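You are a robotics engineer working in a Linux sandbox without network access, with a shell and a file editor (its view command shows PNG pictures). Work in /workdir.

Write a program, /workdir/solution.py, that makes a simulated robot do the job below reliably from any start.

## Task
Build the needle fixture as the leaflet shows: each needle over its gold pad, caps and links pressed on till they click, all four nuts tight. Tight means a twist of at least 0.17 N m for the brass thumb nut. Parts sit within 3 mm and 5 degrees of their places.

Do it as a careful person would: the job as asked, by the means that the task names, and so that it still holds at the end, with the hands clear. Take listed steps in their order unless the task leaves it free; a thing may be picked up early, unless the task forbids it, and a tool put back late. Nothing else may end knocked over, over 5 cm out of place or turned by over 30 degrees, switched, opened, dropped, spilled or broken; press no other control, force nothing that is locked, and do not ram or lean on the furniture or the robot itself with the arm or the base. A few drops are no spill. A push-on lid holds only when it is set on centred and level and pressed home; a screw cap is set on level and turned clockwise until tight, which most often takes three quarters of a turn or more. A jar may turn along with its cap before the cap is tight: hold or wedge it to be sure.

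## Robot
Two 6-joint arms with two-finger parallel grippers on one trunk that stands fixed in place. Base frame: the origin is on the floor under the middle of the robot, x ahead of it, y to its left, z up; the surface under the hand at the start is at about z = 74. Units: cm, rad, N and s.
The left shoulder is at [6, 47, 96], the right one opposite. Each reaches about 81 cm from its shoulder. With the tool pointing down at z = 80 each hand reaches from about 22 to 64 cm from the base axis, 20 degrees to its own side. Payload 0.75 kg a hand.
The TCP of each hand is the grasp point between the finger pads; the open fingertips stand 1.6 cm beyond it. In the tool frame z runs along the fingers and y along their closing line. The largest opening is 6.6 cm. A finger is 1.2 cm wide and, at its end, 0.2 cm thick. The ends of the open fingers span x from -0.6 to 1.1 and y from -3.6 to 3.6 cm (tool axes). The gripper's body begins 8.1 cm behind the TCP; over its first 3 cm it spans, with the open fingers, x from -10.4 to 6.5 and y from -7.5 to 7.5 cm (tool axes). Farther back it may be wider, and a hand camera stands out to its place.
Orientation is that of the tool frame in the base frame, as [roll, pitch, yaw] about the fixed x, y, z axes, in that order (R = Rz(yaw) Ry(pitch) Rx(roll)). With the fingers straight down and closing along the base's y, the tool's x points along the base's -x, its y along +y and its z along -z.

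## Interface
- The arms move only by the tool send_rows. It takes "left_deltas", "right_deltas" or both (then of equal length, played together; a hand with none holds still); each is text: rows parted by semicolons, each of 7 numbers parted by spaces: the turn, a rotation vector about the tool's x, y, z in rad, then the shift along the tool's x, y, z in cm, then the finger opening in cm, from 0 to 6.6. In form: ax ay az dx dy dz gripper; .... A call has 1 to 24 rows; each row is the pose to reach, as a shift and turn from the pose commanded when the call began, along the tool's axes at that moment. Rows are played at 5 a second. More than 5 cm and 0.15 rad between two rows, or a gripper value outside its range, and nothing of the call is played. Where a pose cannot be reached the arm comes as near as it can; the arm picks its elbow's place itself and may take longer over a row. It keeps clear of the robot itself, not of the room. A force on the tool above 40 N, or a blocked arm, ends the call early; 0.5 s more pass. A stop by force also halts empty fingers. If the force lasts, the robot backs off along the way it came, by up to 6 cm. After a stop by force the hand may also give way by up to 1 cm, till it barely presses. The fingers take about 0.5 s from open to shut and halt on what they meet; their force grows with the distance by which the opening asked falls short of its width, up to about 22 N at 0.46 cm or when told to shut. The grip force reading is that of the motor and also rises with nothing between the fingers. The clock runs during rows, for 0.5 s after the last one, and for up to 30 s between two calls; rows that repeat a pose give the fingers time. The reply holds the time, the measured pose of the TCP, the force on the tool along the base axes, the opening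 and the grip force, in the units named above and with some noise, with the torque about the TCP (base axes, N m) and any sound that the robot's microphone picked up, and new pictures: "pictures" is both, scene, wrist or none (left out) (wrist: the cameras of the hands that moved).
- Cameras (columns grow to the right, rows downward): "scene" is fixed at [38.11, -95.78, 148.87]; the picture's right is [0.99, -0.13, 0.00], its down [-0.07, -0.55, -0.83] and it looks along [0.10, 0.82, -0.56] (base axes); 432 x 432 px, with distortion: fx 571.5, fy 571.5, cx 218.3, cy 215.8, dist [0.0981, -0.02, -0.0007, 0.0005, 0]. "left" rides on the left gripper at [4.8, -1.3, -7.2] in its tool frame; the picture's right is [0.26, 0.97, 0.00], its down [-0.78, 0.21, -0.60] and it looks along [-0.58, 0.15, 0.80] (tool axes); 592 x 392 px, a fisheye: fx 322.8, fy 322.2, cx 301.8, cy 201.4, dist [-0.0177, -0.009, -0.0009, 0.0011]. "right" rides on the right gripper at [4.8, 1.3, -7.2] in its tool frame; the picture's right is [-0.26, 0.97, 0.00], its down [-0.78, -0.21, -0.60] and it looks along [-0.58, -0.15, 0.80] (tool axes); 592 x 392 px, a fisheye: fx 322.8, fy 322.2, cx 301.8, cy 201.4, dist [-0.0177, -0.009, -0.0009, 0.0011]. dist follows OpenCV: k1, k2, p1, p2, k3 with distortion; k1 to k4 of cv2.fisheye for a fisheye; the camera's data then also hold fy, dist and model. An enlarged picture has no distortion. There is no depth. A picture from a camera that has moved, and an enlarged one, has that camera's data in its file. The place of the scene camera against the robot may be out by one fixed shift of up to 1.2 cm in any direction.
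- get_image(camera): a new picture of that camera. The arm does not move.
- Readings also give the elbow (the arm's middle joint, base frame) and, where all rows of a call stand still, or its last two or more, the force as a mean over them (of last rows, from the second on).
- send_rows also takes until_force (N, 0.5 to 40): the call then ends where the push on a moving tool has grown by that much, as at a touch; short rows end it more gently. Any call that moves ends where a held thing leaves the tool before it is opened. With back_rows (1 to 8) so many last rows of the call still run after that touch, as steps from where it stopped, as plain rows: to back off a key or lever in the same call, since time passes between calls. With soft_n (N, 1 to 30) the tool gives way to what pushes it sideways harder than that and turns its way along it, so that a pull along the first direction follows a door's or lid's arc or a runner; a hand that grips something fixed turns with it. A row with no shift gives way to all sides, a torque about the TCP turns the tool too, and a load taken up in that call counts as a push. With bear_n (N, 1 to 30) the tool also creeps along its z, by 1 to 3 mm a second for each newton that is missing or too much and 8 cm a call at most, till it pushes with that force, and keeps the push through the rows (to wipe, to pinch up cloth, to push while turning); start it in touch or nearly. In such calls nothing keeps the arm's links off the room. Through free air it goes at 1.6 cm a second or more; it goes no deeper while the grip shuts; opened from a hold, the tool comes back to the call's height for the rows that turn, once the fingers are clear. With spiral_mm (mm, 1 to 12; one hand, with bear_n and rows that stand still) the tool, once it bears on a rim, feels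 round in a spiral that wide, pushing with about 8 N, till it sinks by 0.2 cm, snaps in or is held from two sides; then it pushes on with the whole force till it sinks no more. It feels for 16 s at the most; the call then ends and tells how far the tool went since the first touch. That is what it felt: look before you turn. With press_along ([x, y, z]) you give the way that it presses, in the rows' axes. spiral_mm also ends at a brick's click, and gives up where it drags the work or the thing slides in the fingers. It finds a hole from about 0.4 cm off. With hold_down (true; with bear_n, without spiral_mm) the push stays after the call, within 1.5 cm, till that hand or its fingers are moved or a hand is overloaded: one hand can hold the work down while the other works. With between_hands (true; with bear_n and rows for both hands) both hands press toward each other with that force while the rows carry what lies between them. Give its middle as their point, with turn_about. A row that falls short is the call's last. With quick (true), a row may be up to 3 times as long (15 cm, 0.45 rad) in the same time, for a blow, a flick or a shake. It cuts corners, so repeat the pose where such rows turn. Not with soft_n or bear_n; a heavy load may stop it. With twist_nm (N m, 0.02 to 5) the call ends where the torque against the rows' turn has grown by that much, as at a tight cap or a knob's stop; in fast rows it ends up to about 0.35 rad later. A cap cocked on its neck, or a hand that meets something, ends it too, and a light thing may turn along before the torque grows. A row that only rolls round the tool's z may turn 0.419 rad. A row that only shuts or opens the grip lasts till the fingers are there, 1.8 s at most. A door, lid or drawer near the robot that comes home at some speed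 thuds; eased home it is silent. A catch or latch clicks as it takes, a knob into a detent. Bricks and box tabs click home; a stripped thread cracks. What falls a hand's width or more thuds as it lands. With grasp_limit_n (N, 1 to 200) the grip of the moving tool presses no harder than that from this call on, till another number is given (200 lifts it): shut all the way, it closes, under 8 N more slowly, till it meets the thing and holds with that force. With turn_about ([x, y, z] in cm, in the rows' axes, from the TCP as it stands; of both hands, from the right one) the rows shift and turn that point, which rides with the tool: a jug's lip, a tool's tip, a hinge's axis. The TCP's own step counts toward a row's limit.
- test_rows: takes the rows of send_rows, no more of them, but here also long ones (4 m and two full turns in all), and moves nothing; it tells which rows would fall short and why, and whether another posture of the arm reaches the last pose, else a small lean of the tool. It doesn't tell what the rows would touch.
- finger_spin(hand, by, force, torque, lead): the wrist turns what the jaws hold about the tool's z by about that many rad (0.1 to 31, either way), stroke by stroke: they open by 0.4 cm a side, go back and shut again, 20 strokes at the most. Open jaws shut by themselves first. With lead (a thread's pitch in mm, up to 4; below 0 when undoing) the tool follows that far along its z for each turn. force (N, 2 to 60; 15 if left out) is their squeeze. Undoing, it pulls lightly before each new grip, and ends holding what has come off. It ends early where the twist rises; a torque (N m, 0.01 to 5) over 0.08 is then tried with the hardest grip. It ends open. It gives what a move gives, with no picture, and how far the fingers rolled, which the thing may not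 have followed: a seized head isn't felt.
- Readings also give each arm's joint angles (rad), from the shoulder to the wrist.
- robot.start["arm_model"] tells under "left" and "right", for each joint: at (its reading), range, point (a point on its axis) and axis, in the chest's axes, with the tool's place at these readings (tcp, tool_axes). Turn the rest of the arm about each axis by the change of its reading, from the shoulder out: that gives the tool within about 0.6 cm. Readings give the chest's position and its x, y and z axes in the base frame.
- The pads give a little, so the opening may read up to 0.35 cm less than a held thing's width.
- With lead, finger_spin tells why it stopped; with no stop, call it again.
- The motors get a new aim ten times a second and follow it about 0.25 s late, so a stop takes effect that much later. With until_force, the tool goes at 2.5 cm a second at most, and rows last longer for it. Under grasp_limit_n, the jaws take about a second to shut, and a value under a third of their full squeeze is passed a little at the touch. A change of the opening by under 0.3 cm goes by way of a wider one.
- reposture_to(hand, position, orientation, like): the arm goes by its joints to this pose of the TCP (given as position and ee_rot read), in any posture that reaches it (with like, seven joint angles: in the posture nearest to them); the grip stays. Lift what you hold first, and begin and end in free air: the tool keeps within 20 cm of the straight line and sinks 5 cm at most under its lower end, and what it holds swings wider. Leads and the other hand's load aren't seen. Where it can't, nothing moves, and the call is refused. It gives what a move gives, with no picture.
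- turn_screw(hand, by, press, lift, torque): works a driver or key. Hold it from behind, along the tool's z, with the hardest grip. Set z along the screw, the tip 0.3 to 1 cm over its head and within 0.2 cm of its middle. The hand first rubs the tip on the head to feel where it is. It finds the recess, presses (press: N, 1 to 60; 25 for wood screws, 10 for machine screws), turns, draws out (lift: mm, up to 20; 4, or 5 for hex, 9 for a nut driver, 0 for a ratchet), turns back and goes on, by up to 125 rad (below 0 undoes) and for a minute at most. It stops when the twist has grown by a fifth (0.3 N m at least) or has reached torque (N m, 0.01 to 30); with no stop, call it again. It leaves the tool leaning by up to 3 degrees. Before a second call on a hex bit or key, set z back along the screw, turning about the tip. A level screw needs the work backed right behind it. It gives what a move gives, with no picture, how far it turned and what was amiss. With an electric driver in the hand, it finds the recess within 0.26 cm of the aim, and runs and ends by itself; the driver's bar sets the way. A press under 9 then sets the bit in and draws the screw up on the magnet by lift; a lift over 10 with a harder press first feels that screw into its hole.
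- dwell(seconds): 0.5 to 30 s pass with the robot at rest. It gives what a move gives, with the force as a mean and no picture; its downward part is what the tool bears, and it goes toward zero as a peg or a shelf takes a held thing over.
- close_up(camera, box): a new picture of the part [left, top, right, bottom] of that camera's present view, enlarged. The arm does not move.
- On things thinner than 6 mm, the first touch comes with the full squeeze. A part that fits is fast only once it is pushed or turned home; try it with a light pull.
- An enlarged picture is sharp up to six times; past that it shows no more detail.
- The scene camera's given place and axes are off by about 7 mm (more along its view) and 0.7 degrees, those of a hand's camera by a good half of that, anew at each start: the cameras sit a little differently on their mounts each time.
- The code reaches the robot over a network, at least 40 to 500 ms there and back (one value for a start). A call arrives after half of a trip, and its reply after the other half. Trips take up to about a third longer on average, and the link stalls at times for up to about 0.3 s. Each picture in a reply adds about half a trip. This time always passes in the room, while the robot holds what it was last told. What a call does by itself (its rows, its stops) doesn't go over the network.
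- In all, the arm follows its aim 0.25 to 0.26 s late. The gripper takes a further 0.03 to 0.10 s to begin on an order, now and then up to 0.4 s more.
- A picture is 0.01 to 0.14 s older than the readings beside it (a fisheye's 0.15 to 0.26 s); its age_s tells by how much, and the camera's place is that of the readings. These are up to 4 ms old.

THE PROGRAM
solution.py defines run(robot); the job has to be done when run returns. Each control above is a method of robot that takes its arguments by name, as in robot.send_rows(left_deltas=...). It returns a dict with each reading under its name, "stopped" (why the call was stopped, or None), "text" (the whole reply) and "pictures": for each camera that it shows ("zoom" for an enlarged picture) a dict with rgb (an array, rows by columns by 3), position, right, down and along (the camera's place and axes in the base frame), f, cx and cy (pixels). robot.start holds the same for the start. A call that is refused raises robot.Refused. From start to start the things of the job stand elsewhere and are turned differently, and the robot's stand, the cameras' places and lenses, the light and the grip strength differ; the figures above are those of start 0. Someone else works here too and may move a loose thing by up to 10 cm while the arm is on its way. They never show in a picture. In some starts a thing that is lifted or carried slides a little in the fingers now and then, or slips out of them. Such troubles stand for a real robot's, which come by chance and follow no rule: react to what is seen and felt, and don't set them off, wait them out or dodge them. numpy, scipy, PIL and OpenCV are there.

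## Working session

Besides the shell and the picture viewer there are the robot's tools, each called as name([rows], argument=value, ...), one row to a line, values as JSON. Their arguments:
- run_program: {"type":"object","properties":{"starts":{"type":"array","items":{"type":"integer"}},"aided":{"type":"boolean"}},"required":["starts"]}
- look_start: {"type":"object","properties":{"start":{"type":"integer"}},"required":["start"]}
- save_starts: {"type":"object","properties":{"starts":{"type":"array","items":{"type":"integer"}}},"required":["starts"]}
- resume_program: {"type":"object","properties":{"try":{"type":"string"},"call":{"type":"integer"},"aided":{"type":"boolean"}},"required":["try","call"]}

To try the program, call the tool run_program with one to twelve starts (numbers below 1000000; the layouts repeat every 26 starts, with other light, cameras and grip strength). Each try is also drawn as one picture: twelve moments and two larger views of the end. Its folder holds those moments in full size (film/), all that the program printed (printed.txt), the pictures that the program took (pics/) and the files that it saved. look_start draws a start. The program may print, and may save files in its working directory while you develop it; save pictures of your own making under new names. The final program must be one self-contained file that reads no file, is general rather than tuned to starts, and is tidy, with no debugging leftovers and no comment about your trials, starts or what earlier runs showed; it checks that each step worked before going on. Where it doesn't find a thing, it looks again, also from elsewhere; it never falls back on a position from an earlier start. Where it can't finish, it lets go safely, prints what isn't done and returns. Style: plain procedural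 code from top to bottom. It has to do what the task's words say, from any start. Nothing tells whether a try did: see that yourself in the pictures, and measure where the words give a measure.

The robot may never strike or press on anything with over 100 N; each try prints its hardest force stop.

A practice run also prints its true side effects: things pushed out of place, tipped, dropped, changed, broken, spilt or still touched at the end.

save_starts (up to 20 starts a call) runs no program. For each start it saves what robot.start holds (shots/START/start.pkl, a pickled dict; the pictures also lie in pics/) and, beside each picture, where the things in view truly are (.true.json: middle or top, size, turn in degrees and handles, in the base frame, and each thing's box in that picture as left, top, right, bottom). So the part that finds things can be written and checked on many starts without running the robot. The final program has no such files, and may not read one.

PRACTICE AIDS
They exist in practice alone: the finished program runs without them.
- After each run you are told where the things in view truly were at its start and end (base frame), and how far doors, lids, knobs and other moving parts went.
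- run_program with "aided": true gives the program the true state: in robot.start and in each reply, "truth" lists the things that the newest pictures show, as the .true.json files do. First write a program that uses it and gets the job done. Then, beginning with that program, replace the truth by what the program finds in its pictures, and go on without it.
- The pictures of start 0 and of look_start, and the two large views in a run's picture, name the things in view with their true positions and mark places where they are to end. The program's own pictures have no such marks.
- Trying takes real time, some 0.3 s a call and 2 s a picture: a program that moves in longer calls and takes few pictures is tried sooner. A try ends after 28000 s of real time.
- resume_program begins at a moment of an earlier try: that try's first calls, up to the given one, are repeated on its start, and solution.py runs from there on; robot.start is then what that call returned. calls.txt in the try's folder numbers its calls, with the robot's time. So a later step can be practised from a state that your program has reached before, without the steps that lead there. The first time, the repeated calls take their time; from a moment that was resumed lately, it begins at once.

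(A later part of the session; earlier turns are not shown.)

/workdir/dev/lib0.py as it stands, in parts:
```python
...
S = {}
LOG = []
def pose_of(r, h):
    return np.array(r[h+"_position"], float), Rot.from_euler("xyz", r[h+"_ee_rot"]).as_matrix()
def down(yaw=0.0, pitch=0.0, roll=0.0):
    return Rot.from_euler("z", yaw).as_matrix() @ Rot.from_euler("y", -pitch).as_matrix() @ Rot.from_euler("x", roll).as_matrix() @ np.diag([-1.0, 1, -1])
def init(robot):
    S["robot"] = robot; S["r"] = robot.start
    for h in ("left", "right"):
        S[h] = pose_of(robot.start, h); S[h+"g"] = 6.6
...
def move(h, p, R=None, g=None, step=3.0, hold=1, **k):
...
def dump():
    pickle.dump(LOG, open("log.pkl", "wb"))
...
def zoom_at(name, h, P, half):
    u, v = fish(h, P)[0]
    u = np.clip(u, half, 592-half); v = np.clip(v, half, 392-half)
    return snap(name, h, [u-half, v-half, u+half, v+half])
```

run_program(starts=[17])

```text
start 17: the program ran to its end; ended at 38 s after 44 calls; force stops 0; side effects: none; picture: runs/006_start17/film.png
truly, at the start (base frame, cm): fixture base middle [50.5, -16.5, 76.5], turned -90.0 degrees; board nest middle [32.7, -38.2, 74.6], turned -142.0 degrees; red test board middle [32.3, -25.2, 74.8], turned -95.0 degrees; steel pillar middle [61.2, -11.1, 75.2], turned 3.0 degrees; red needle arm middle [55.0, 7.8, 74.5], turned -85.0 degrees; steel pillar middle [46.8, -40.7, 75.2], turned -167.0 degrees; yellow needle arm middle [37.9, -11.1, 74.5], turned -78.0 degrees; steel pillar middle [28.8, -10.2, 75.2], turned -93.0 degrees; green needle arm middle [55.8, 0.6, 75.9], turned -1.0 degrees; steel pillar middle [55.3, -29.6, 75.2], turned -99.0 degrees; black needle arm middle [48.8, -0.7, 75.1], turned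 172.0 degrees; white retaining cap middle [47.3, -33.4, 74.8], turned -19.0 degrees; white retaining cap middle [33.5, -5.6, 74.8], turned -83.0 degrees; brass thumb nut middle [30.1, -14.7, 75.0], turned -169.0 degrees; brass thumb nut middle [36.2, -16.1, 75.0], turned 134.0 degrees; brass thumb nut middle [55.2, -38.5, 75.0], turned 80.0 degrees
truly, at the end (base frame, cm): fixture base middle [50.5, -16.5, 76.5], turned -90.0 degrees; board nest middle [32.7, -38.2, 74.6], turned -142.0 degrees; red test board middle [32.3, -25.2, 74.8], turned -95.0 degrees; steel pillar middle [61.2, -11.1, 75.2], turned 3.0 degrees; red needle arm middle [55.0, 7.8, 74.5], turned -85.0 degrees; steel pillar middle [46.8, -40.7, 75.2], turned -167.0 degrees; yellow needle arm middle [37.9, -11.1, 74.5], turned -78.0 degrees; steel pillar middle [28.8, -10.2, 75.2], turned -93.0 degrees; green needle arm middle [55.8, 0.6, 75.9], turned -1.0 degrees; steel pillar middle [55.3, -29.6, 75.2], turned -99.0 degrees; black needle arm middle [48.8, -0.7, 75.1], turned 172.0 degrees; white retaining cap middle [47.3, -33.4, 74.8], turned -19.0 degrees; white retaining cap middle [33.5, -5.6, 74.8], turned -83.0 degrees; brass thumb nut middle [30.1, -14.7, 75.0], turned -169.0 degrees; brass thumb nut middle [36.2, -16.1, 75.0], turned 134.0 degrees; brass thumb nut middle [55.2, -38.5, 75.0], turned 80.0 degrees
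 t 2.3 cmd [ 35.  30. 102.] err [ 0.07 -0.24 -0.37] rot err deg [0.002 0.573 0.   ] F [7.8, -4.2, 1.2] w 6.59 q [0.534, -0.044, 0.0, 1.77, 0.0, 1.44, 0.531]
 t 4.4 cmd [ 52.  -16.5  92. ] err [-0.74 -1.25  0.99] rot err deg [-0.2   -2.292 -0.034] F [-6.0, -3.0, 0.3] w 6.6 q [0.527, 1.065, 0.0, 0.272, 0.143, 2.03, 0.576]
time 4.180530786514282
time 16.72788143157959
 t 9.1 cmd [ 50.  -16.5  88. ] err [-0.79 -1.28 -0.4 ] rot err deg [-0.894 -0.687 -0.097] F [11.8, 8.3, -0.7] w 6.6 q [0.602, 0.67, 0.0, 1.18, -0.019, 1.292, 0.609]
time 18.924558401107788
time 30.37583303451538
 t 15.1 cmd [ 50. -20.  90.] err [-0.88 -1.13 -0.33] rot err deg [-0.717 -1.048 -0.192] F [9.9, 6.9, -0.6] w 6.6 q [0.548, 0.574, 0.0, 1.278, -0.021, 1.283, -0.644]
time 33.38955736160278
time 45.0228157043457
 t 23.9 cmd [ 48. -14.  90.] err [-0.91 -1.42  0.78] rot err deg [-0.158 -2.126 -0.019] F [-8.1, -5.4, -1.5] w 6.6 q [0.665, 0.606, 0.0, 1.183, -0.024, 1.325, 1.869]
time 50.54775547981262
time 63.17399597167969
 t 30.1 cmd [ 55. -17.  90.] err [-0.79 -1.33  0.89] rot err deg [ 0.032 -2.235 -0.094] F [-14.6, -8.4, -1.7] w 6.6 q [0.525, 0.897, 0.0, 0.648, 0.031, 1.651, 0.527]
time 66.16712141036987
time 77.9712188243866
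 t 35.0 cmd [ 47. -17.  85.] err [-0.81 -1.25 -0.31] rot err deg [-0.74  -0.804  0.085] F [8.3, 7.2, -2.9] w 6.6 q [0.707, 0.489, 0.0, 1.646, -0.298, 0.796, 0.89]
time 79.92698764801025
time 91.13450145721436
```

```bash
cd /workdir/runs/006_start17; cat printed.txt;  python3 - <<'EOF'
import cv2, numpy as np
a=[cv2.imread('w%d.png'%n) for n in range(6)]
cv2.imwrite('/workdir/pics/m.png',np.vstack([np.hstack(a[:3]),np.hstack(a[3:])]))
EOF
```

```text
 t 2.3 cmd [ 35.  30. 102.] err [ 0.07 -0.24 -0.37] rot err deg [0.002 0.573 0.   ] F [7.8, -4.2, 1.2] w 6.59 q [0.534, -0.044, 0.0, 1.77, 0.0, 1.44, 0.531]
 t 4.4 cmd [ 52.  -16.5  92. ] err [-0.74 -1.25  0.99] rot err deg [-0.2   -2.292 -0.034] F [-6.0, -3.0, 0.3] w 6.6 q [0.527, 1.065, 0.0, 0.272, 0.143, 2.03, 0.576]
time 4.180530786514282
time 16.72788143157959
 t 9.1 cmd [ 50.  -16.5  88. ] err [-0.79 -1.28 -0.4 ] rot err deg [-0.894 -0.687 -0.097] F [11.8, 8.3, -0.7] w 6.6 q [0.602, 0.67, 0.0, 1.18, -0.019, 1.292, 0.609]
time 18.924558401107788
time 30.37583303451538
 t 15.1 cmd [ 50. -20.  90.] err [-0.88 -1.13 -0.33] rot err deg [-0.717 -1.048 -0.192] F [9.9, 6.9, -0.6] w 6.6 q [0.548, 0.574, 0.0, 1.278, -0.021, 1.283, -0.644]
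time 33.38955736160278
time 45.0228157043457
 t 23.9 cmd [ 48. -14.  90.] err [-0.91 -1.42  0.78] rot err deg [-0.158 -2.126 -0.019] F [-8.1, -5.4, -1.5] w 6.6 q [0.665, 0.606, 0.0, 1.183, -0.024, 1.325, 1.869]
time 50.54775547981262
time 63.17399597167969
 t 30.1 cmd [ 55. -17.  90.] err [-0.79 -1.33  0.89] rot err deg [ 0.032 -2.235 -0.094] F [-14.6, -8.4, -1.7] w 6.6 q [0.525, 0.897, 0.0, 0.648, 0.031, 1.651, 0.527]
time 66.16712141036987
time 77.9712188243866
 t 35.0 cmd [ 47. -17.  85.] err [-0.81 -1.25 -0.31] rot err deg [-0.74  -0.804  0.085] F [8.3, 7.2, -2.9] w 6.6 q [0.707, 0.489, 0.0, 1.646, -0.298, 0.796, 0.89]
time 79.92698764801025
time 91.13450145721436
```

View /workdir/pics/m.png

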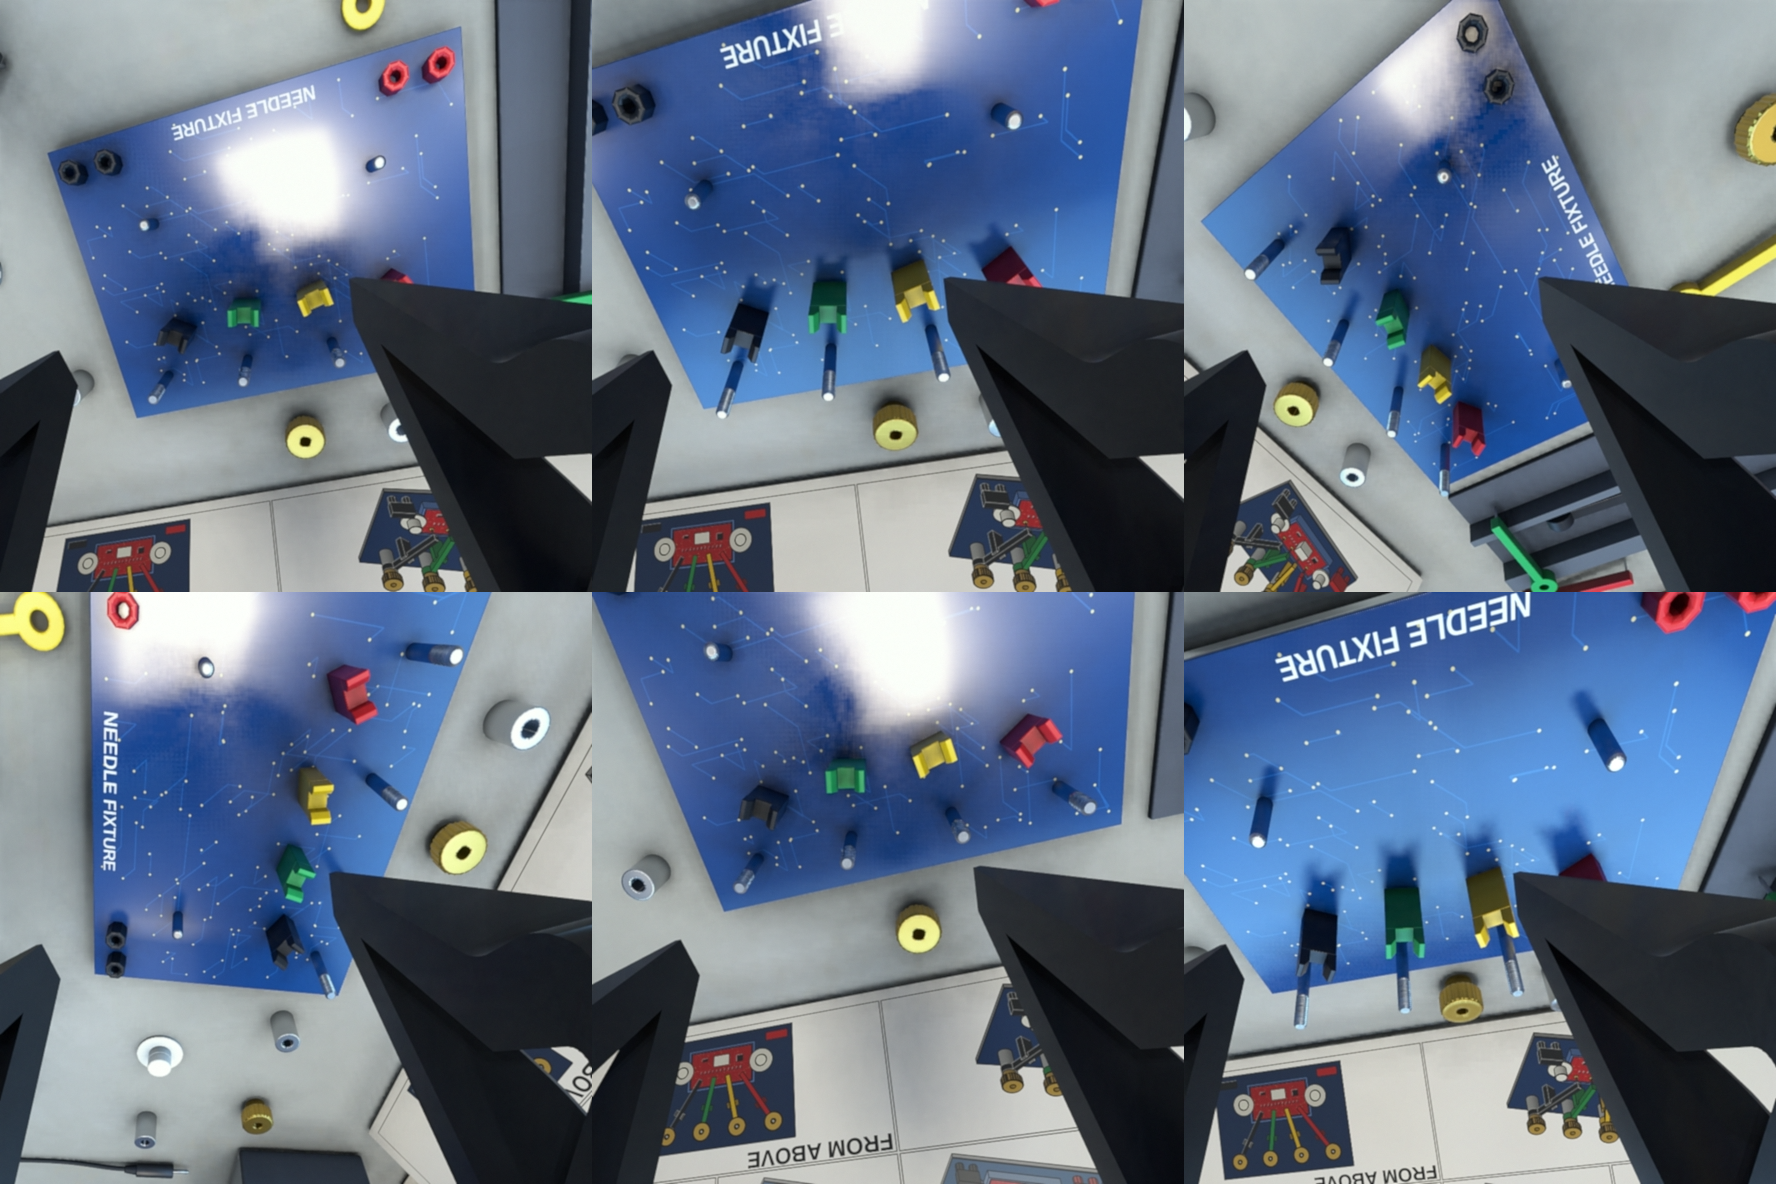

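```bash
cd /workdir; cat > dev/vis.py <<'EOF'
import numpy as np, cv2, pickle
from scipy.spatial.transform import Rotation as Rot
from scipy.optimize import least_squares
from scipy.spatial import cKDTree
np.set_printoptions(precision=3, suppress=True, linewidth=170)
def cam_of(pic):
    C=np.array([pic["right"], pic["down"], pic["along"]], float).T
    U,_,V=np.linalg.svd(C)
    return np.array(pic["position"], float), U@V
def proj(pic, c, C, P):
    X=(np.atleast_2d(P)-c)@C
    if pic.get("model")=="fisheye":
        r = np.hypot(X[:, 0], X[:, 1])+1e-9; th = np.arctan2(r, X[:, 2]); k = pic["dist"]
        d = th * (1 + k[0]*th**2 + k[1]*th**4 + k[2]*th**6 + k[3]*th**8) / r
        return np.c_[pic["cx"] + pic["f"]*X[:, 0]*d, pic["cy"] + pic["fy"]*X[:, 1]*d]
    x=X[:,:2]/X[:,2:]
    if pic.get("model")=="radial":
        k=pic["dist"]; r2=(x**2).sum(1,keepdims=True)
        x=x*(1+k[0]*r2+k[1]*r2**2)+np.c_[2*k[2]*x[:,0]*x[:,1]+k[3]*(r2[:,0]+2*x[:,0]**2),k[2]*(r2[:,0]+2*x[:,1]**2)+2*k[3]*x[:,0]*x[:,1]]
    return x*pic["f"]+[pic["cx"],pic["cy"]]
def rays(pic, C, uv):
    uv=np.atleast_2d(uv).astype(float)
    x=(uv-[pic["cx"],pic["cy"]])/[pic["f"],pic.get("fy",pic["f"])]
    if pic.get("model")=="fisheye":
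        d=np.hypot(x[:,0],x[:,1])+1e-9; th=d.copy(); k=pic["dist"]
        for _ in range(8): th=d/(1 + k[0]*th**2 + k[1]*th**4 + k[2]*th**6 + k[3]*th**8)
        v=np.c_[x*(np.sin(th)/d)[:,None],np.cos(th)]
    else:
        v=np.c_[x,np.ones(len(x))]; v/=np.linalg.norm(v,axis=1,keepdims=True)
    return v@C.T
def on_plane(pic,c,C,uv,z):
    d=rays(pic,C,uv); return c+d*((z-c[2])/d[:,2:])
def ortho(pic,c,C,x0,x1,y0,y1,z,s):
    xs=np.arange(x1,x0,-1/s); ys=np.arange(y1,y0,-1/s)
    X,Y=np.meshgrid(xs,ys,indexing='ij')
    uv=proj(pic,c,C,np.c_[X.ravel(),Y.ravel(),np.full(X.size,z)]).astype(np.float32)
    return cv2.remap(pic["rgb"],uv[:,0].reshape(X.shape),uv[:,1].reshape(X.shape),cv2.INTER_CUBIC)
def show(ims,cols,name='/workdir/pics/m.png'):
    h=max(i.shape[0] for i in ims); w=max(i.shape[1] for i in ims)
    ims=[cv2.copyMakeBorder(i,0,h-i.shape[0],0,w-i.shape[1],0) for i in ims]
    while len(ims)%cols: ims.append(ims[0]*0)
    cv2.imwrite(name,np.vstack([np.hstack(ims[i:i+cols]) for i in range(0,len(ims),cols)])[:,:,::-1])
EOF
cat > dev/a1.py <<'EOF'
from vis import *
import json
L={e['name']:e for e in pickle.load(open('/workdir/runs/006_start17/log.pkl','rb'))}
ims=[]
for n in ('w0','w4'):
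    p=L[n]['pic']; c,C=cam_of(p)
    ims.append(ortho(p,c,C,50.5-9,50.5+9,-16.5-12,-16.5+12,74.6,30))
L={e['name']:e for e in pickle.load(open('/workdir/runs/005_start0/log.pkl','rb'))}
p=L['b']['pic']; c,C=cam_of(p)
ims.append(ortho(p,c,C,55.5-9,55.5+9,-1.5-12,-1.5+12,74.6,30))
p=json.load(open('/workdir/runs/002_start0/pics/002_zoom.json')); p['rgb']=cv2.imread('/workdir/runs/002_start0/pics/002_zoom.png')[:,:,::-1].copy(); c,C=cam_of(p)
ims.append(ortho(p,c,C,55.5-9,55.5+9,-1.5-12,-1.5+12,74.6,30))
show(ims,2)
EOF
cd dev; python3 a1.py
```

```text
(no output)
```

View /workdir/pics/m.png

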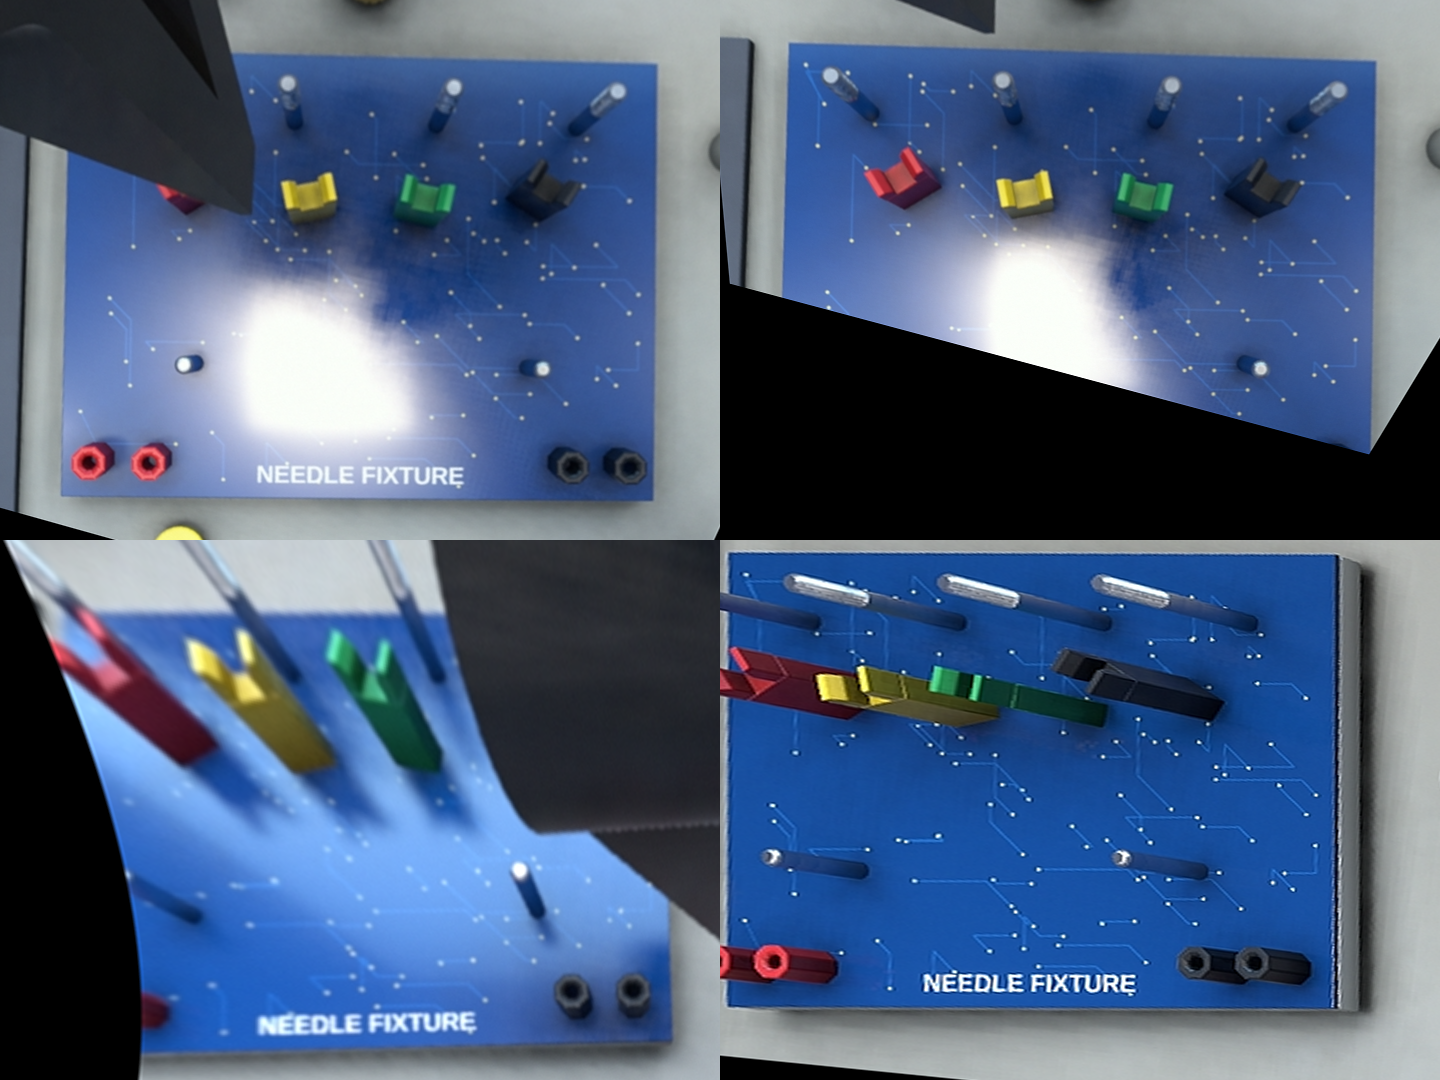

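```bash
cd /workdir/dev; cat >> vis.py <<'EOF'
def find_dots(pic,c,C,s=30):
    """camera given in the plate frame; returns plate xy and pixel of bright dots"""
    o=ortho(pic,c,C,-8.5,8.5,-11,11,0,s).astype(np.float32)
    g=o[:,:,0]*0.6+o[:,:,1]*0.4
    d=cv2.GaussianBlur(g,(0,0),1.5)-cv2.GaussianBlur(g,(0,0),3.5)
    bg=cv2.medianBlur(o.astype(np.uint8),15).astype(np.float32)
    ring=np.zeros((13,13),np.uint8); cv2.circle(ring,(6,6),6,1,1)
    gs=cv2.GaussianBlur(g,(0,0),1.2)
    peak=gs-cv2.dilate(gs,ring)
    m=(d==cv2.dilate(d,np.ones((5,5))))&(d>4)&(peak>8)&(bg[:,:,2]>bg[:,:,0]+15)
    m[:3]=0;m[-3:]=0;m[:,:3]=0;m[:,-3:]=0
    i,j=np.nonzero(m)
    di=(d[i+1,j]-d[i-1,j])/(2*(2*d[i,j]-d[i+1,j]-d[i-1,j])+1e-6); dj=(d[i,j+1]-d[i,j-1])/(2*(2*d[i,j]-d[i,j+1]-d[i,j-1])+1e-6)
    P=np.c_[8.5-(i+di)/s,11-(j+dj)/s,np.zeros(len(i))]
    return P,proj(pic,c,C,P)
def refine(pic,c,C,P,uv):
    f=lambda x:(proj(pic,c+x[:3],Rot.from_rotvec(x[3:]).as_matrix()@C,P)-uv).ravel()
    r=least_squares(f,np.zeros(6),loss='soft_l1',f_scale=0.5)
    return c+r.x[:3],Rot.from_rotvec(r.x[3:]).as_matrix()@C,r.fun.reshape(-1,2)
def vote(P,M,rad=2.0):
    best=(0,None)
    for a in np.radians(np.arange(-4,4.1,1)):
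      for sc in (0.96,1,1.04):
        R=sc*np.array([[np.cos(a),-np.sin(a)],[np.sin(a),np.cos(a)]]); m=P[:,:2].mean(0)
        Q=(P[:,:2]-m)@R.T+m
        D=(M[None,:,:2]-Q[:,None]).reshape(-1,2); ok=np.nonzero(np.abs(D).max(1)<rad)[0]
        t=cKDTree(D[ok]); n=t.query_ball_point(D[ok],0.13,return_length=True); k=n.argmax()
        if n[k]>best[0]:
            idx=ok[t.query_ball_point(D[ok[k]],0.16)]; best=(n[k],(idx//len(M),idx%len(M)))
    return best
def locate(pic,c,C,M):
    P,uv=find_dots(pic,c,C)
    if len(P)<6: return None
    n,(i,j)=vote(P,M)
    if n<6: return None
    f=lambda x:np.r_[(proj(pic,c+x[:3],Rot.from_rotvec(x[3:]).as_matrix()@C,M[j])-uv[i]).ravel(),x[:3]*1,x[3:]*20]
    x=least_squares(f,np.zeros(6),loss='soft_l1').x; c=c+x[:3]; C=Rot.from_rotvec(x[3:]).as_matrix()@C
    for tol in (0.25,0.15,0.1):
        P,uv=find_dots(pic,c,C)
        d,j=cKDTree(M).query(P); ok=d<tol
        if ok.sum()<6: return None
        c,C,res=refine(pic,c,C,M[j[ok]],uv[ok])
    return c,C,j[ok],uv[ok],res,P[~ok]
EOF
cat > a2.py <<'EOF'
from vis import *
import json
p=json.load(open('/workdir/runs/002_start0/pics/002_zoom.json')); p['rgb']=cv2.imread('/workdir/runs/002_start0/pics/002_zoom.png')[:,:,::-1].copy(); c,C=cam_of(p)
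c=c-[55.5,-1.5,74.6]
cor=np.array([[728,553],[1338,556],[1338,1008],[727,1005]])-[720,540]
P=np.c_[9-cor[:,1]/30,12-cor[:,0]/30,np.zeros(4)]
uv=proj(p,c,C,P)
c,C,res=refine(p,c,C,np.array([[7.5,10,0],[7.5,-10,0],[-7.5,-10,0],[-7.5,10,0]]),uv); print(res)
M,_=find_dots(p,c,C); M=M[(abs(M[:,0])<7.3)&(abs(M[:,1])<9.8)]; print(len(M))
L=pickle.load(open('/workdir/runs/006_start17/log.pkl','rb'))
for it in range(2):
  obs=[];extra=[]
  cams={}
  for e in L:
    if e['name'][0]=='f': continue
    k=int(e['name'][1]); p=e['pic']
    if k in cams: c,C=cams[k]
    else: c,C=cam_of(p); c=c-[50.5,-16.5,74.6]
    r=locate(p,c,C,M)
    if r is None: print(e['name'],'fail'); continue
    if k not in cams: cams[k]=r[:2]
    elif np.linalg.norm(r[0]-c)>1: continue
    obs.append((k,p,r[2],r[3])); extra.append(r[5])
  def f(x):
    X=np.c_[x[36:].reshape(-1,2),np.zeros(len(M))]; out=[]
    for k,p,j,uv in obs:
        c,C=cams[k]; out.append((proj(p,c+x[6*k:6*k+3],Rot.from_rotvec(x[6*k+3:6*k+6]).as_matrix()@C,X[j])-uv).ravel())
    return np.r_[np.concatenate(out),(X-M)[:,:2].ravel()*0.5]
  r=least_squares(f,np.r_[np.zeros(36),M[:,:2].ravel()],loss='soft_l1',f_scale=0.5,max_nfev=12)
  print('rms',np.sqrt(np.mean(r.fun**2)),np.median(abs(r.fun)))
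  x=r.x; cnt=np.bincount(np.concatenate([o[2] for o in obs]),minlength=len(M))
  M=np.c_[x[36:].reshape(-1,2),np.zeros(len(M))][cnt>=2]
  cams={k:(c+x[6*k:6*k+3],Rot.from_rotvec(x[6*k+3:6*k+6]).as_matrix()@C) for k,(c,C) in cams.items()}
  if it==0:
    E=np.concatenate(extra); E=E[(abs(E[:,0])<7.4)&(abs(E[:,1])<9.9)]; t=cKDTree(E); used=set(); new=[]
    for i in range(len(E)):
        if i in used: continue
        nb=t.query_ball_point(E[i],0.06)
        if len(nb)>=4 and cKDTree(np.array(list(M)+new)).query(E[i])[0]>0.15: new.append(E[nb].mean(0)); used|=set(nb)
    M=np.r_[M,new]
  print(len(M))
pickle.dump((M,cams),open('ba1.pkl','wb'))
acc=[]
for e in L:
    if e['name'][0]=='f': continue
    k=int(e['name'][1]); o=ortho(e['pic'],*cams[k],-8.5,8.5,-11,11,0,60).astype(np.float32); o[o.sum(2)==0]=np.nan; acc.append(o[:,:,:].astype(np.float16))
med=np.nan_to_num(np.nanmedian(np.array(acc),axis=0)).astype(np.uint8)
for P in M: cv2.circle(med,(int((11-P[1])*60+.5),int((8.5-P[0])*60+.5)),8,(255,0,0),1)
cv2.rectangle(med,(60,60),(1260,960),(0,255,0),1)
show([med],1)
EOF
time python3 a2.py
```

```text
[[ 0.198 -0.13 ]
 [-0.134  0.12 ]
 [ 0.142 -0.133]
 [-0.209  0.145]]
132
rms 0.2084335744864274 0.07823201761550536
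132
rms 0.19203549288932287 0.0818673663765992
130
real	1m8.015s
user	1m33.094s
sys	0m8.904s
```

View /workdir/pics/m.png

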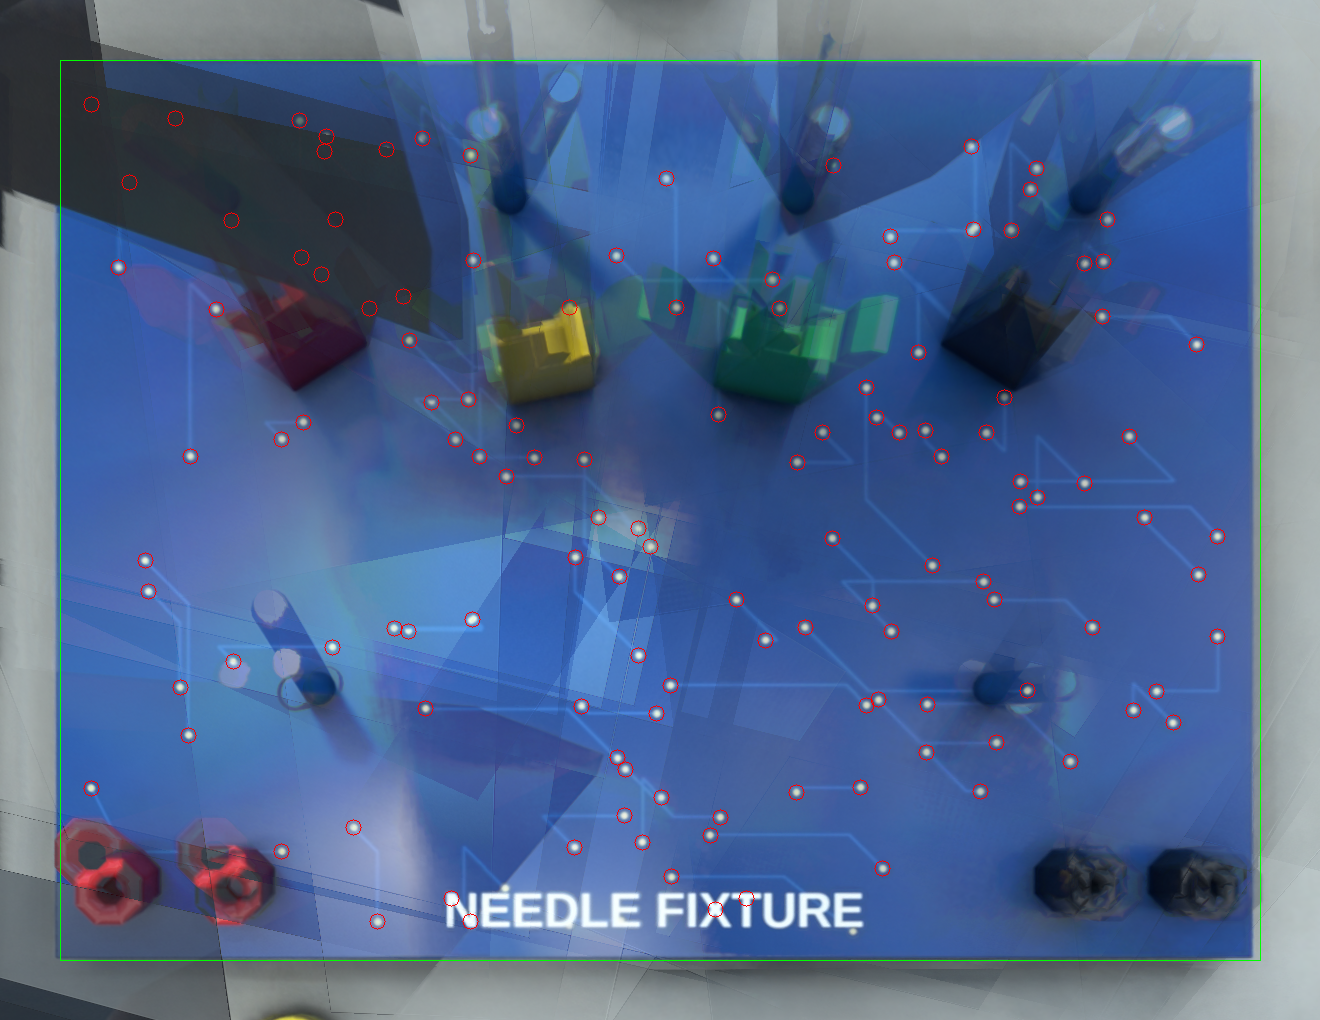

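```bash
cd /workdir/dev; cat >> vis.py <<'EOF'
def seg(a,b,step=0.15,trim=0.08):
    a=np.array(a,float);b=np.array(b,float);l=np.linalg.norm(b-a); n=max(2,int(l/step))
    t=np.linspace(trim/l,1-trim/l,n)[:,None]
    return np.c_[a+(b-a)*t,np.tile((b-a)/l,(n,1))]
def circ(x,y,z,r,n=32,a0=0,a1=2*np.pi):
    a=a0+(a1-a0)*(np.arange(n)+.5)/n
    return np.c_[x+r*np.cos(a),y+r*np.sin(a),np.full(n,z),-np.sin(a),np.cos(a),0*a]
def sides(x,y,z0,z1,r,eye,n=10):
    d=np.hypot(eye[0]-x,eye[1]-y); a=np.arctan2(eye[1]-y,eye[0]-x); b=np.arccos(min(1,r/d)); out=[]
    for s in (-1,1):
        z=np.linspace(z0,z1,n); out.append(np.c_[np.full(n,x+r*np.cos(a+s*b)),np.full(n,y+r*np.sin(a+s*b)),z,0*z,0*z,1+0*z])
    return np.concatenate(out)
def near_arc(x,y,z,r,eye,n=12,far=False):
    a=np.arctan2(eye[1]-y,eye[0]-x)+(np.pi if far else 0)
    return circ(x,y,z,r,n,a-1.35,a+1.35)
def edge_hits(pic,c,C,E,reach):
    uv=proj(pic,c,C,E[:,:3]); t=proj(pic,c,C,E[:,:3]+0.01*E[:,3:6])-uv; t/=np.linalg.norm(t,axis=1,keepdims=True)+1e-12
    n=np.c_[-t[:,1],t[:,0]]; s=np.arange(-reach-3,reach+3.1,0.5)
    if 'f32' not in pic: pic['f32']=cv2.GaussianBlur(pic['rgb'].astype(np.float32),(0,0),0.8)
    prof=0
    for k in (-2,0,2):
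        q=(uv[:,None]+k*t[:,None]+s[None,:,None]*n[:,None]).astype(np.float32)
        prof=prof+cv2.remap(pic['f32'],q[...,0],q[...,1],cv2.INTER_LINEAR,borderMode=cv2.BORDER_REPLICATE)/3
    g=np.linalg.norm(prof[:,4:]-prof[:,:-4],axis=2); s=s[2:-2]
    pk=(g[:,1:-1]>=g[:,2:])&(g[:,1:-1]>g[:,:-2])
    k=(g[:,1:-1]*pk*np.exp(-0.5*(s[1:-1]/reach)**2)).argmax(1)+1; i=np.arange(len(k))
    off=s[k]+0.25*(g[i,k+1]-g[i,k-1])/(2*g[i,k]-g[i,k+1]-g[i,k-1]+1e-6)
    h,w=pic['rgb'].shape[:2]
    ok=pk[i,k-1]&(g[i,k]>8)&(uv.min(1)>3)&(uv[:,0]<w-4)&(uv[:,1]<h-4)
    return uv+off[:,None]*n,n,ok
def fit_model(views,model,x0,reaches=(8,5,3,2,2),sig=None):
    x0=np.array(x0,float); x=x0.copy()
    for reach in reaches:
        hits=[edge_hits(p,c,C,model(x,c),reach) for p,c,C in views]
        def f(x):
            r=np.concatenate([((proj(p,c,C,model(x,c)[ok,:3])-uv[ok])*n[ok]).sum(1) for (p,c,C),(uv,n,ok) in zip(views,hits)])
            return np.r_[r,(x-x0)/(sig if sig is not None else 10)]
        r=least_squares(f,x,loss='cauchy',f_scale=max(0.4,reach/5),max_nfev=10); x=r.x
    return x,np.median(abs(r.fun)),len(r.fun)
def draw(pic,c,C,E,scale=1,box=None,col=(255,0,255)):
    im=pic['rgb']; uv=proj(pic,c,C,E[:,:3])
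    if box is not None:
        im=cv2.getRectSubPix(im,(box[2],box[2]),(float(box[0]),float(box[1]))); uv=uv-np.array(box[:2])+(box[2]-1)/2
    im=cv2.resize(im,None,fx=scale,fy=scale,interpolation=cv2.INTER_CUBIC)
    for u,v in (uv+.5)*scale-.5:
        if abs(u)<5000 and abs(v)<5000: cv2.circle(im,(int(u*16),int(v*16)),12,col,-1,cv2.LINE_AA,4)
    return im
EOF
cat > a3.py <<'EOF'
from vis import *
M,cams=pickle.load(open('ba1.pkl','rb'))
L=pickle.load(open('/workdir/runs/006_start17/log.pkl','rb'))
views=[(e['pic'],*cams[int(e['name'][1])]) for e in L if e['name'][0]!='f']
def plate(x,eye):
    K=np.array([[7.5,10,0],[7.5,-10,0],[-7.5,-10,0],[-7.5,10,0]])+np.c_[x.reshape(4,2),np.zeros(4)]
    return np.concatenate([ (K[i]+(K[(i+1)%4]-K[i])*np.linspace(.02,.98,80)[:,None]).__array__().tolist() and np.c_[K[i]+(K[(i+1)%4]-K[i])*np.linspace(.02,.98,80)[:,None],np.tile((K[(i+1)%4]-K[i])/20,(80,1))] for i in range(4)])
x,m,n=fit_model(views,plate,np.array([0,.1]*4)); print(x.reshape(4,2),m,n)
K=np.array([[7.5,10],[7.5,-10],[-7.5,-10],[-7.5,10]]); K2=K+x.reshape(4,2)
A,_=cv2.estimateAffinePartial2D(K2.astype(np.float32),K.astype(np.float32),method=cv2.LMEDS); print(A)
s=np.hypot(A[0,0],A[1,0]); R=np.eye(3); R[:2,:2]=A[:,:2]/s; t=np.r_[A[:,2],0]
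M=s*M@R.T+t; cams={k:(s*R@c+t,R@C) for k,(c,C) in cams.items()}
M=M[~((M[:,0]<-6.2)&(abs(M[:,1])<3.7))]
pickle.dump((M,cams),open('ba2.pkl','wb'))
views=[(e['pic'],*cams[int(e['name'][1])]) for e in L if e['name'][0]!='f']
def post(x,eye): return np.concatenate([sides(x[0],x[1],0.3,x[3]-0.4,x[2],eye),near_arc(x[0],x[1],x[3],x[4],eye,far=True)])
for g in [(-2.95,5.6,.3,2.1,.2),(-2.95,-5.6,.3,2.1,.2)]+[(5.25,y,.3,4.5,.2) for y in (7.2,2.4,-2.4,-7.2)]:
    print(fit_model(views,post,g,(12,8,5,3,2,2)))
def sock(x,eye): return np.concatenate([circ(x[0],x[1],x[2],x[3]),circ(x[0],x[1],x[2],x[4])])
for y in (8.9,7,-7,-8.9): print(fit_model(views,sock,(-6.2,y,1.2,.6,.25),(12,8,5,3,2,2)))
for e in L:
    if e['name'][0]=='f':
        k=int(e['name'][1]); c0,C0=cam_of(e['pic']); c,C=cams[k]; c=c+[50.5,-16.5,74.6]
        p0=np.array(e['read']['right_position']); dR=C@C0.T; p=c+dR@(p0-c0)
        print(k,'cam',c-c0,'tcp',p-p0,'rot',np.degrees(Rot.from_matrix(dR).as_rotvec()))
EOF
time python3 a3.py
```

```text
[[-0.006  0.072]
 [-0.002  0.128]
 [ 0.052  0.127]
 [ 0.065  0.077]] 0.1859038285093917 3162
[[ 1.003 -0.    -0.027]
 [ 0.     1.003 -0.101]]
(array([-3.01 ,  5.611,  0.283,  2.15 ,  0.199]), np.float64(0.2937808975440439), 364)
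(array([-3.005, -5.61 ,  0.284,  2.204,  0.148]), np.float64(0.315722969911698), 416)
(array([5.196, 7.218, 0.287, 3.981, 0.204]), np.float64(0.25395532543509713), 229)
(array([5.2  , 2.409, 0.286, 3.976, 0.201]), np.float64(0.21051898734050095), 443)
(array([ 5.202, -2.399,  0.284,  3.985,  0.199]), np.float64(0.2104366145525859), 358)
(array([ 5.206, -7.209,  0.285,  3.984,  0.199]), np.float64(0.24411219539329027), 417)
(array([-6.219,  8.768,  1.115,  0.544,  0.227]), np.float64(0.34956908214151505), 200)
(array([-6.216,  6.864,  1.115,  0.538,  0.227]), np.float64(0.39388991579296556), 313)
(array([-6.16 , -6.873,  1.183,  0.51 ,  0.304]), np.float64(0.74677947611892), 583)
(array([-6.212, -8.766,  1.201,  0.54 ,  0.357]), np.float64(0.4880325527590502), 459)
0 cam [-0.177  0.858  0.388] tcp [-0.056  0.665  0.465] rot [-1.659 -0.704  0.828]
1 cam [-0.384  0.742  0.374] tcp [-0.23   0.662  0.501] rot [-1.823 -0.913  1.637]
2 cam [-0.637  0.094  0.611] tcp [-0.621 -0.036  0.548] rot [-1.763 -1.015  1.664]
3 cam [0.336 0.698 0.399] tcp [0.556 0.533 0.548] rot [-1.552 -0.68   1.544]
4 cam [-0.276  0.837  0.397] tcp [-0.153  0.682  0.501] rot [-1.901 -0.735  1.162]
5 cam [-0.65   0.723  0.33 ] tcp [-0.522  0.798  0.481] rot [-1.768 -0.909  1.955]
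real	0m27.985s
user	0m30.658s
sys	0m0.392s
```

```bash
cd /workdir; cat >> dev/lib0.py <<'EOF'
J6 = [0, 1, 3, 4, 5, 6]
def model_of(st, h):
    m = st["arm_model"][h]; ch = np.array(st["chest position"])
    ax = np.array(m["axis"], float)[J6]; ax /= np.linalg.norm(ax, axis=1, keepdims=True)
    U, _, V = np.linalg.svd(np.array(m["tool_axes"], float).T)
    p, R = pose_of(st, h)
    tcp = np.array(m["tcp"])
    return dict(at=np.array(m["at"])[J6], pt=np.array(m["point"])[J6] + p - tcp, ax=ax, tcp=p, R=U @ V, rng=np.array(m["range"])[J6])
def fk(m, q):
    R = np.eye(3); t = np.zeros(3); A = []; P = []
    for a, o, d in zip(m["ax"], m["pt"], q - m["at"]):
        A.append(R @ a); P.append(R @ o + t)
        Q = cv2.Rodrigues(a * d)[0]
        t = t + R @ (o - Q @ o); R = R @ Q
    p = R @ m["tcp"] + t; A = np.array(A)
    return p, R @ m["R"], np.r_[np.cross(A, p - np.array(P)).T, A.T]
def ik(m, p, R, q):
    q = np.array(q, float)
    for _ in range(30):
        p0, R0, J = fk(m, q)
        e = np.r_[p - p0, Rot.from_matrix(R @ R0.T).as_rotvec()]
        d = np.linalg.solve(J, e); q += d * min(1, 0.3 / (np.abs(d).max() + 1e-9))
        if np.abs(d).max() < 1e-6: break
    return q
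def joints(r, h): return np.array(r[h + "_joint angles"])[J6]
def note(name):
    LOG.append(dict(name=name, read={k: v for k, v in S["r"].items() if k not in ("pictures", "arm_model")}, cmd={h: S[h] for h in ("left", "right")}))
EOF
cat > dev/e5.py <<'EOF'
def run(robot):
    init(robot); h="right"
    LOG.append(dict(name="start",start=robot.start))
    m=model_of(robot.start,h)
    move("left", [35, 30, 102])
    B=np.array([50.5,-16.5,75.1])
    move(h,[48,-19,88],down(0,0),hold=3)
    q0=ik(m,*S[h],joints(S["r"],h))
    for j in range(6):
        amp=0.05 if j<3 else 0.08
        for k,a in enumerate([1,.8,.6,.4,.2,0,-.5,-1,-.8,-.6,-.4,-.2,0]):
            q=q0.copy(); q[j]+=a*amp
            p,R,_=fk(m,q); move(h,p,R,hold=1); note("j%d_%d"%(j,k))
            if k in (0,5,7,12):
                r=robot.dwell(seconds=1); S["r"]=r; note("d%d_%d"%(j,k))
                zoom_at("w%d_%d"%(j,k),h,B,130)
    dump()
EOF
cat dev/lib0.py dev/e5.py > solution.py
```

```text
(no output)
```

run_program(starts=[17])

```text
start 17: the program ran to its end; ended at 147 s after 128 calls; force stops 0; side effects: none; picture: runs/007_start17/film.png
truly, at the start (base frame, cm): fixture base middle [50.5, -16.5, 76.5], turned -90.0 degrees; board nest middle [32.7, -38.2, 74.6], turned -142.0 degrees; red test board middle [32.3, -25.2, 74.8], turned -95.0 degrees; steel pillar middle [61.2, -11.1, 75.2], turned 3.0 degrees; red needle arm middle [55.0, 7.8, 74.5], turned -85.0 degrees; steel pillar middle [46.8, -40.7, 75.2], turned -167.0 degrees; yellow needle arm middle [37.9, -11.1, 74.5], turned -78.0 degrees; steel pillar middle [28.8, -10.2, 75.2], turned -93.0 degrees; green needle arm middle [55.8, 0.6, 75.9], turned -1.0 degrees; steel pillar middle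 [55.3, -29.6, 75.2], turned -99.0 degrees; black needle arm middle [48.8, -0.7, 75.1], turned 172.0 degrees; white retaining cap middle [47.3, -33.4, 74.8], turned -19.0 degrees; white retaining cap middle [33.5, -5.6, 74.8], turned -83.0 degrees; brass thumb nut middle [30.1, -14.7, 75.0], turned -169.0 degrees; brass thumb nut middle [36.2, -16.1, 75.0], turned 134.0 degrees; brass thumb nut middle [55.2, -38.5, 75.0], turned 80.0 degrees
truly, at the end (base frame, cm): fixture base middle [50.5, -16.5, 76.5], turned -90.0 degrees; board nest middle [32.7, -38.2, 74.6], turned -142.0 degrees; red test board middle [32.3, -25.2, 74.8], turned -95.0 degrees; steel pillar middle [61.2, -11.1, 75.2], turned 3.0 degrees; red needle arm middle [55.0, 7.8, 74.5], turned -85.0 degrees; steel pillar middle [46.8, -40.7, 75.2], turned -167.0 degrees; yellow needle arm middle [37.9, -11.1, 74.5], turned -78.0 degrees; steel pillar middle [28.8, -10.2, 75.2], turned -93.0 degrees; green needle arm middle [55.8, 0.6, 75.9], turned -1.0 degrees; steel pillar middle [55.3, -29.6, 75.2], turned -99.0 degrees; black needle arm middle [48.8, -0.7, 75.1], turned 172.0 degrees; white retaining cap middle [47.3, -33.4, 74.8], turned -19.0 degrees; white retaining cap middle [33.5, -5.6, 74.8], turned -83.0 degrees; brass thumb nut middle [30.1, -14.7, 75.0], turned -169.0 degrees; brass thumb nut middle [36.2, -16.1, 75.0], turned 134.0 degrees; brass thumb nut middle [55.2, -38.5, 75.0], turned 80.0 degrees
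```

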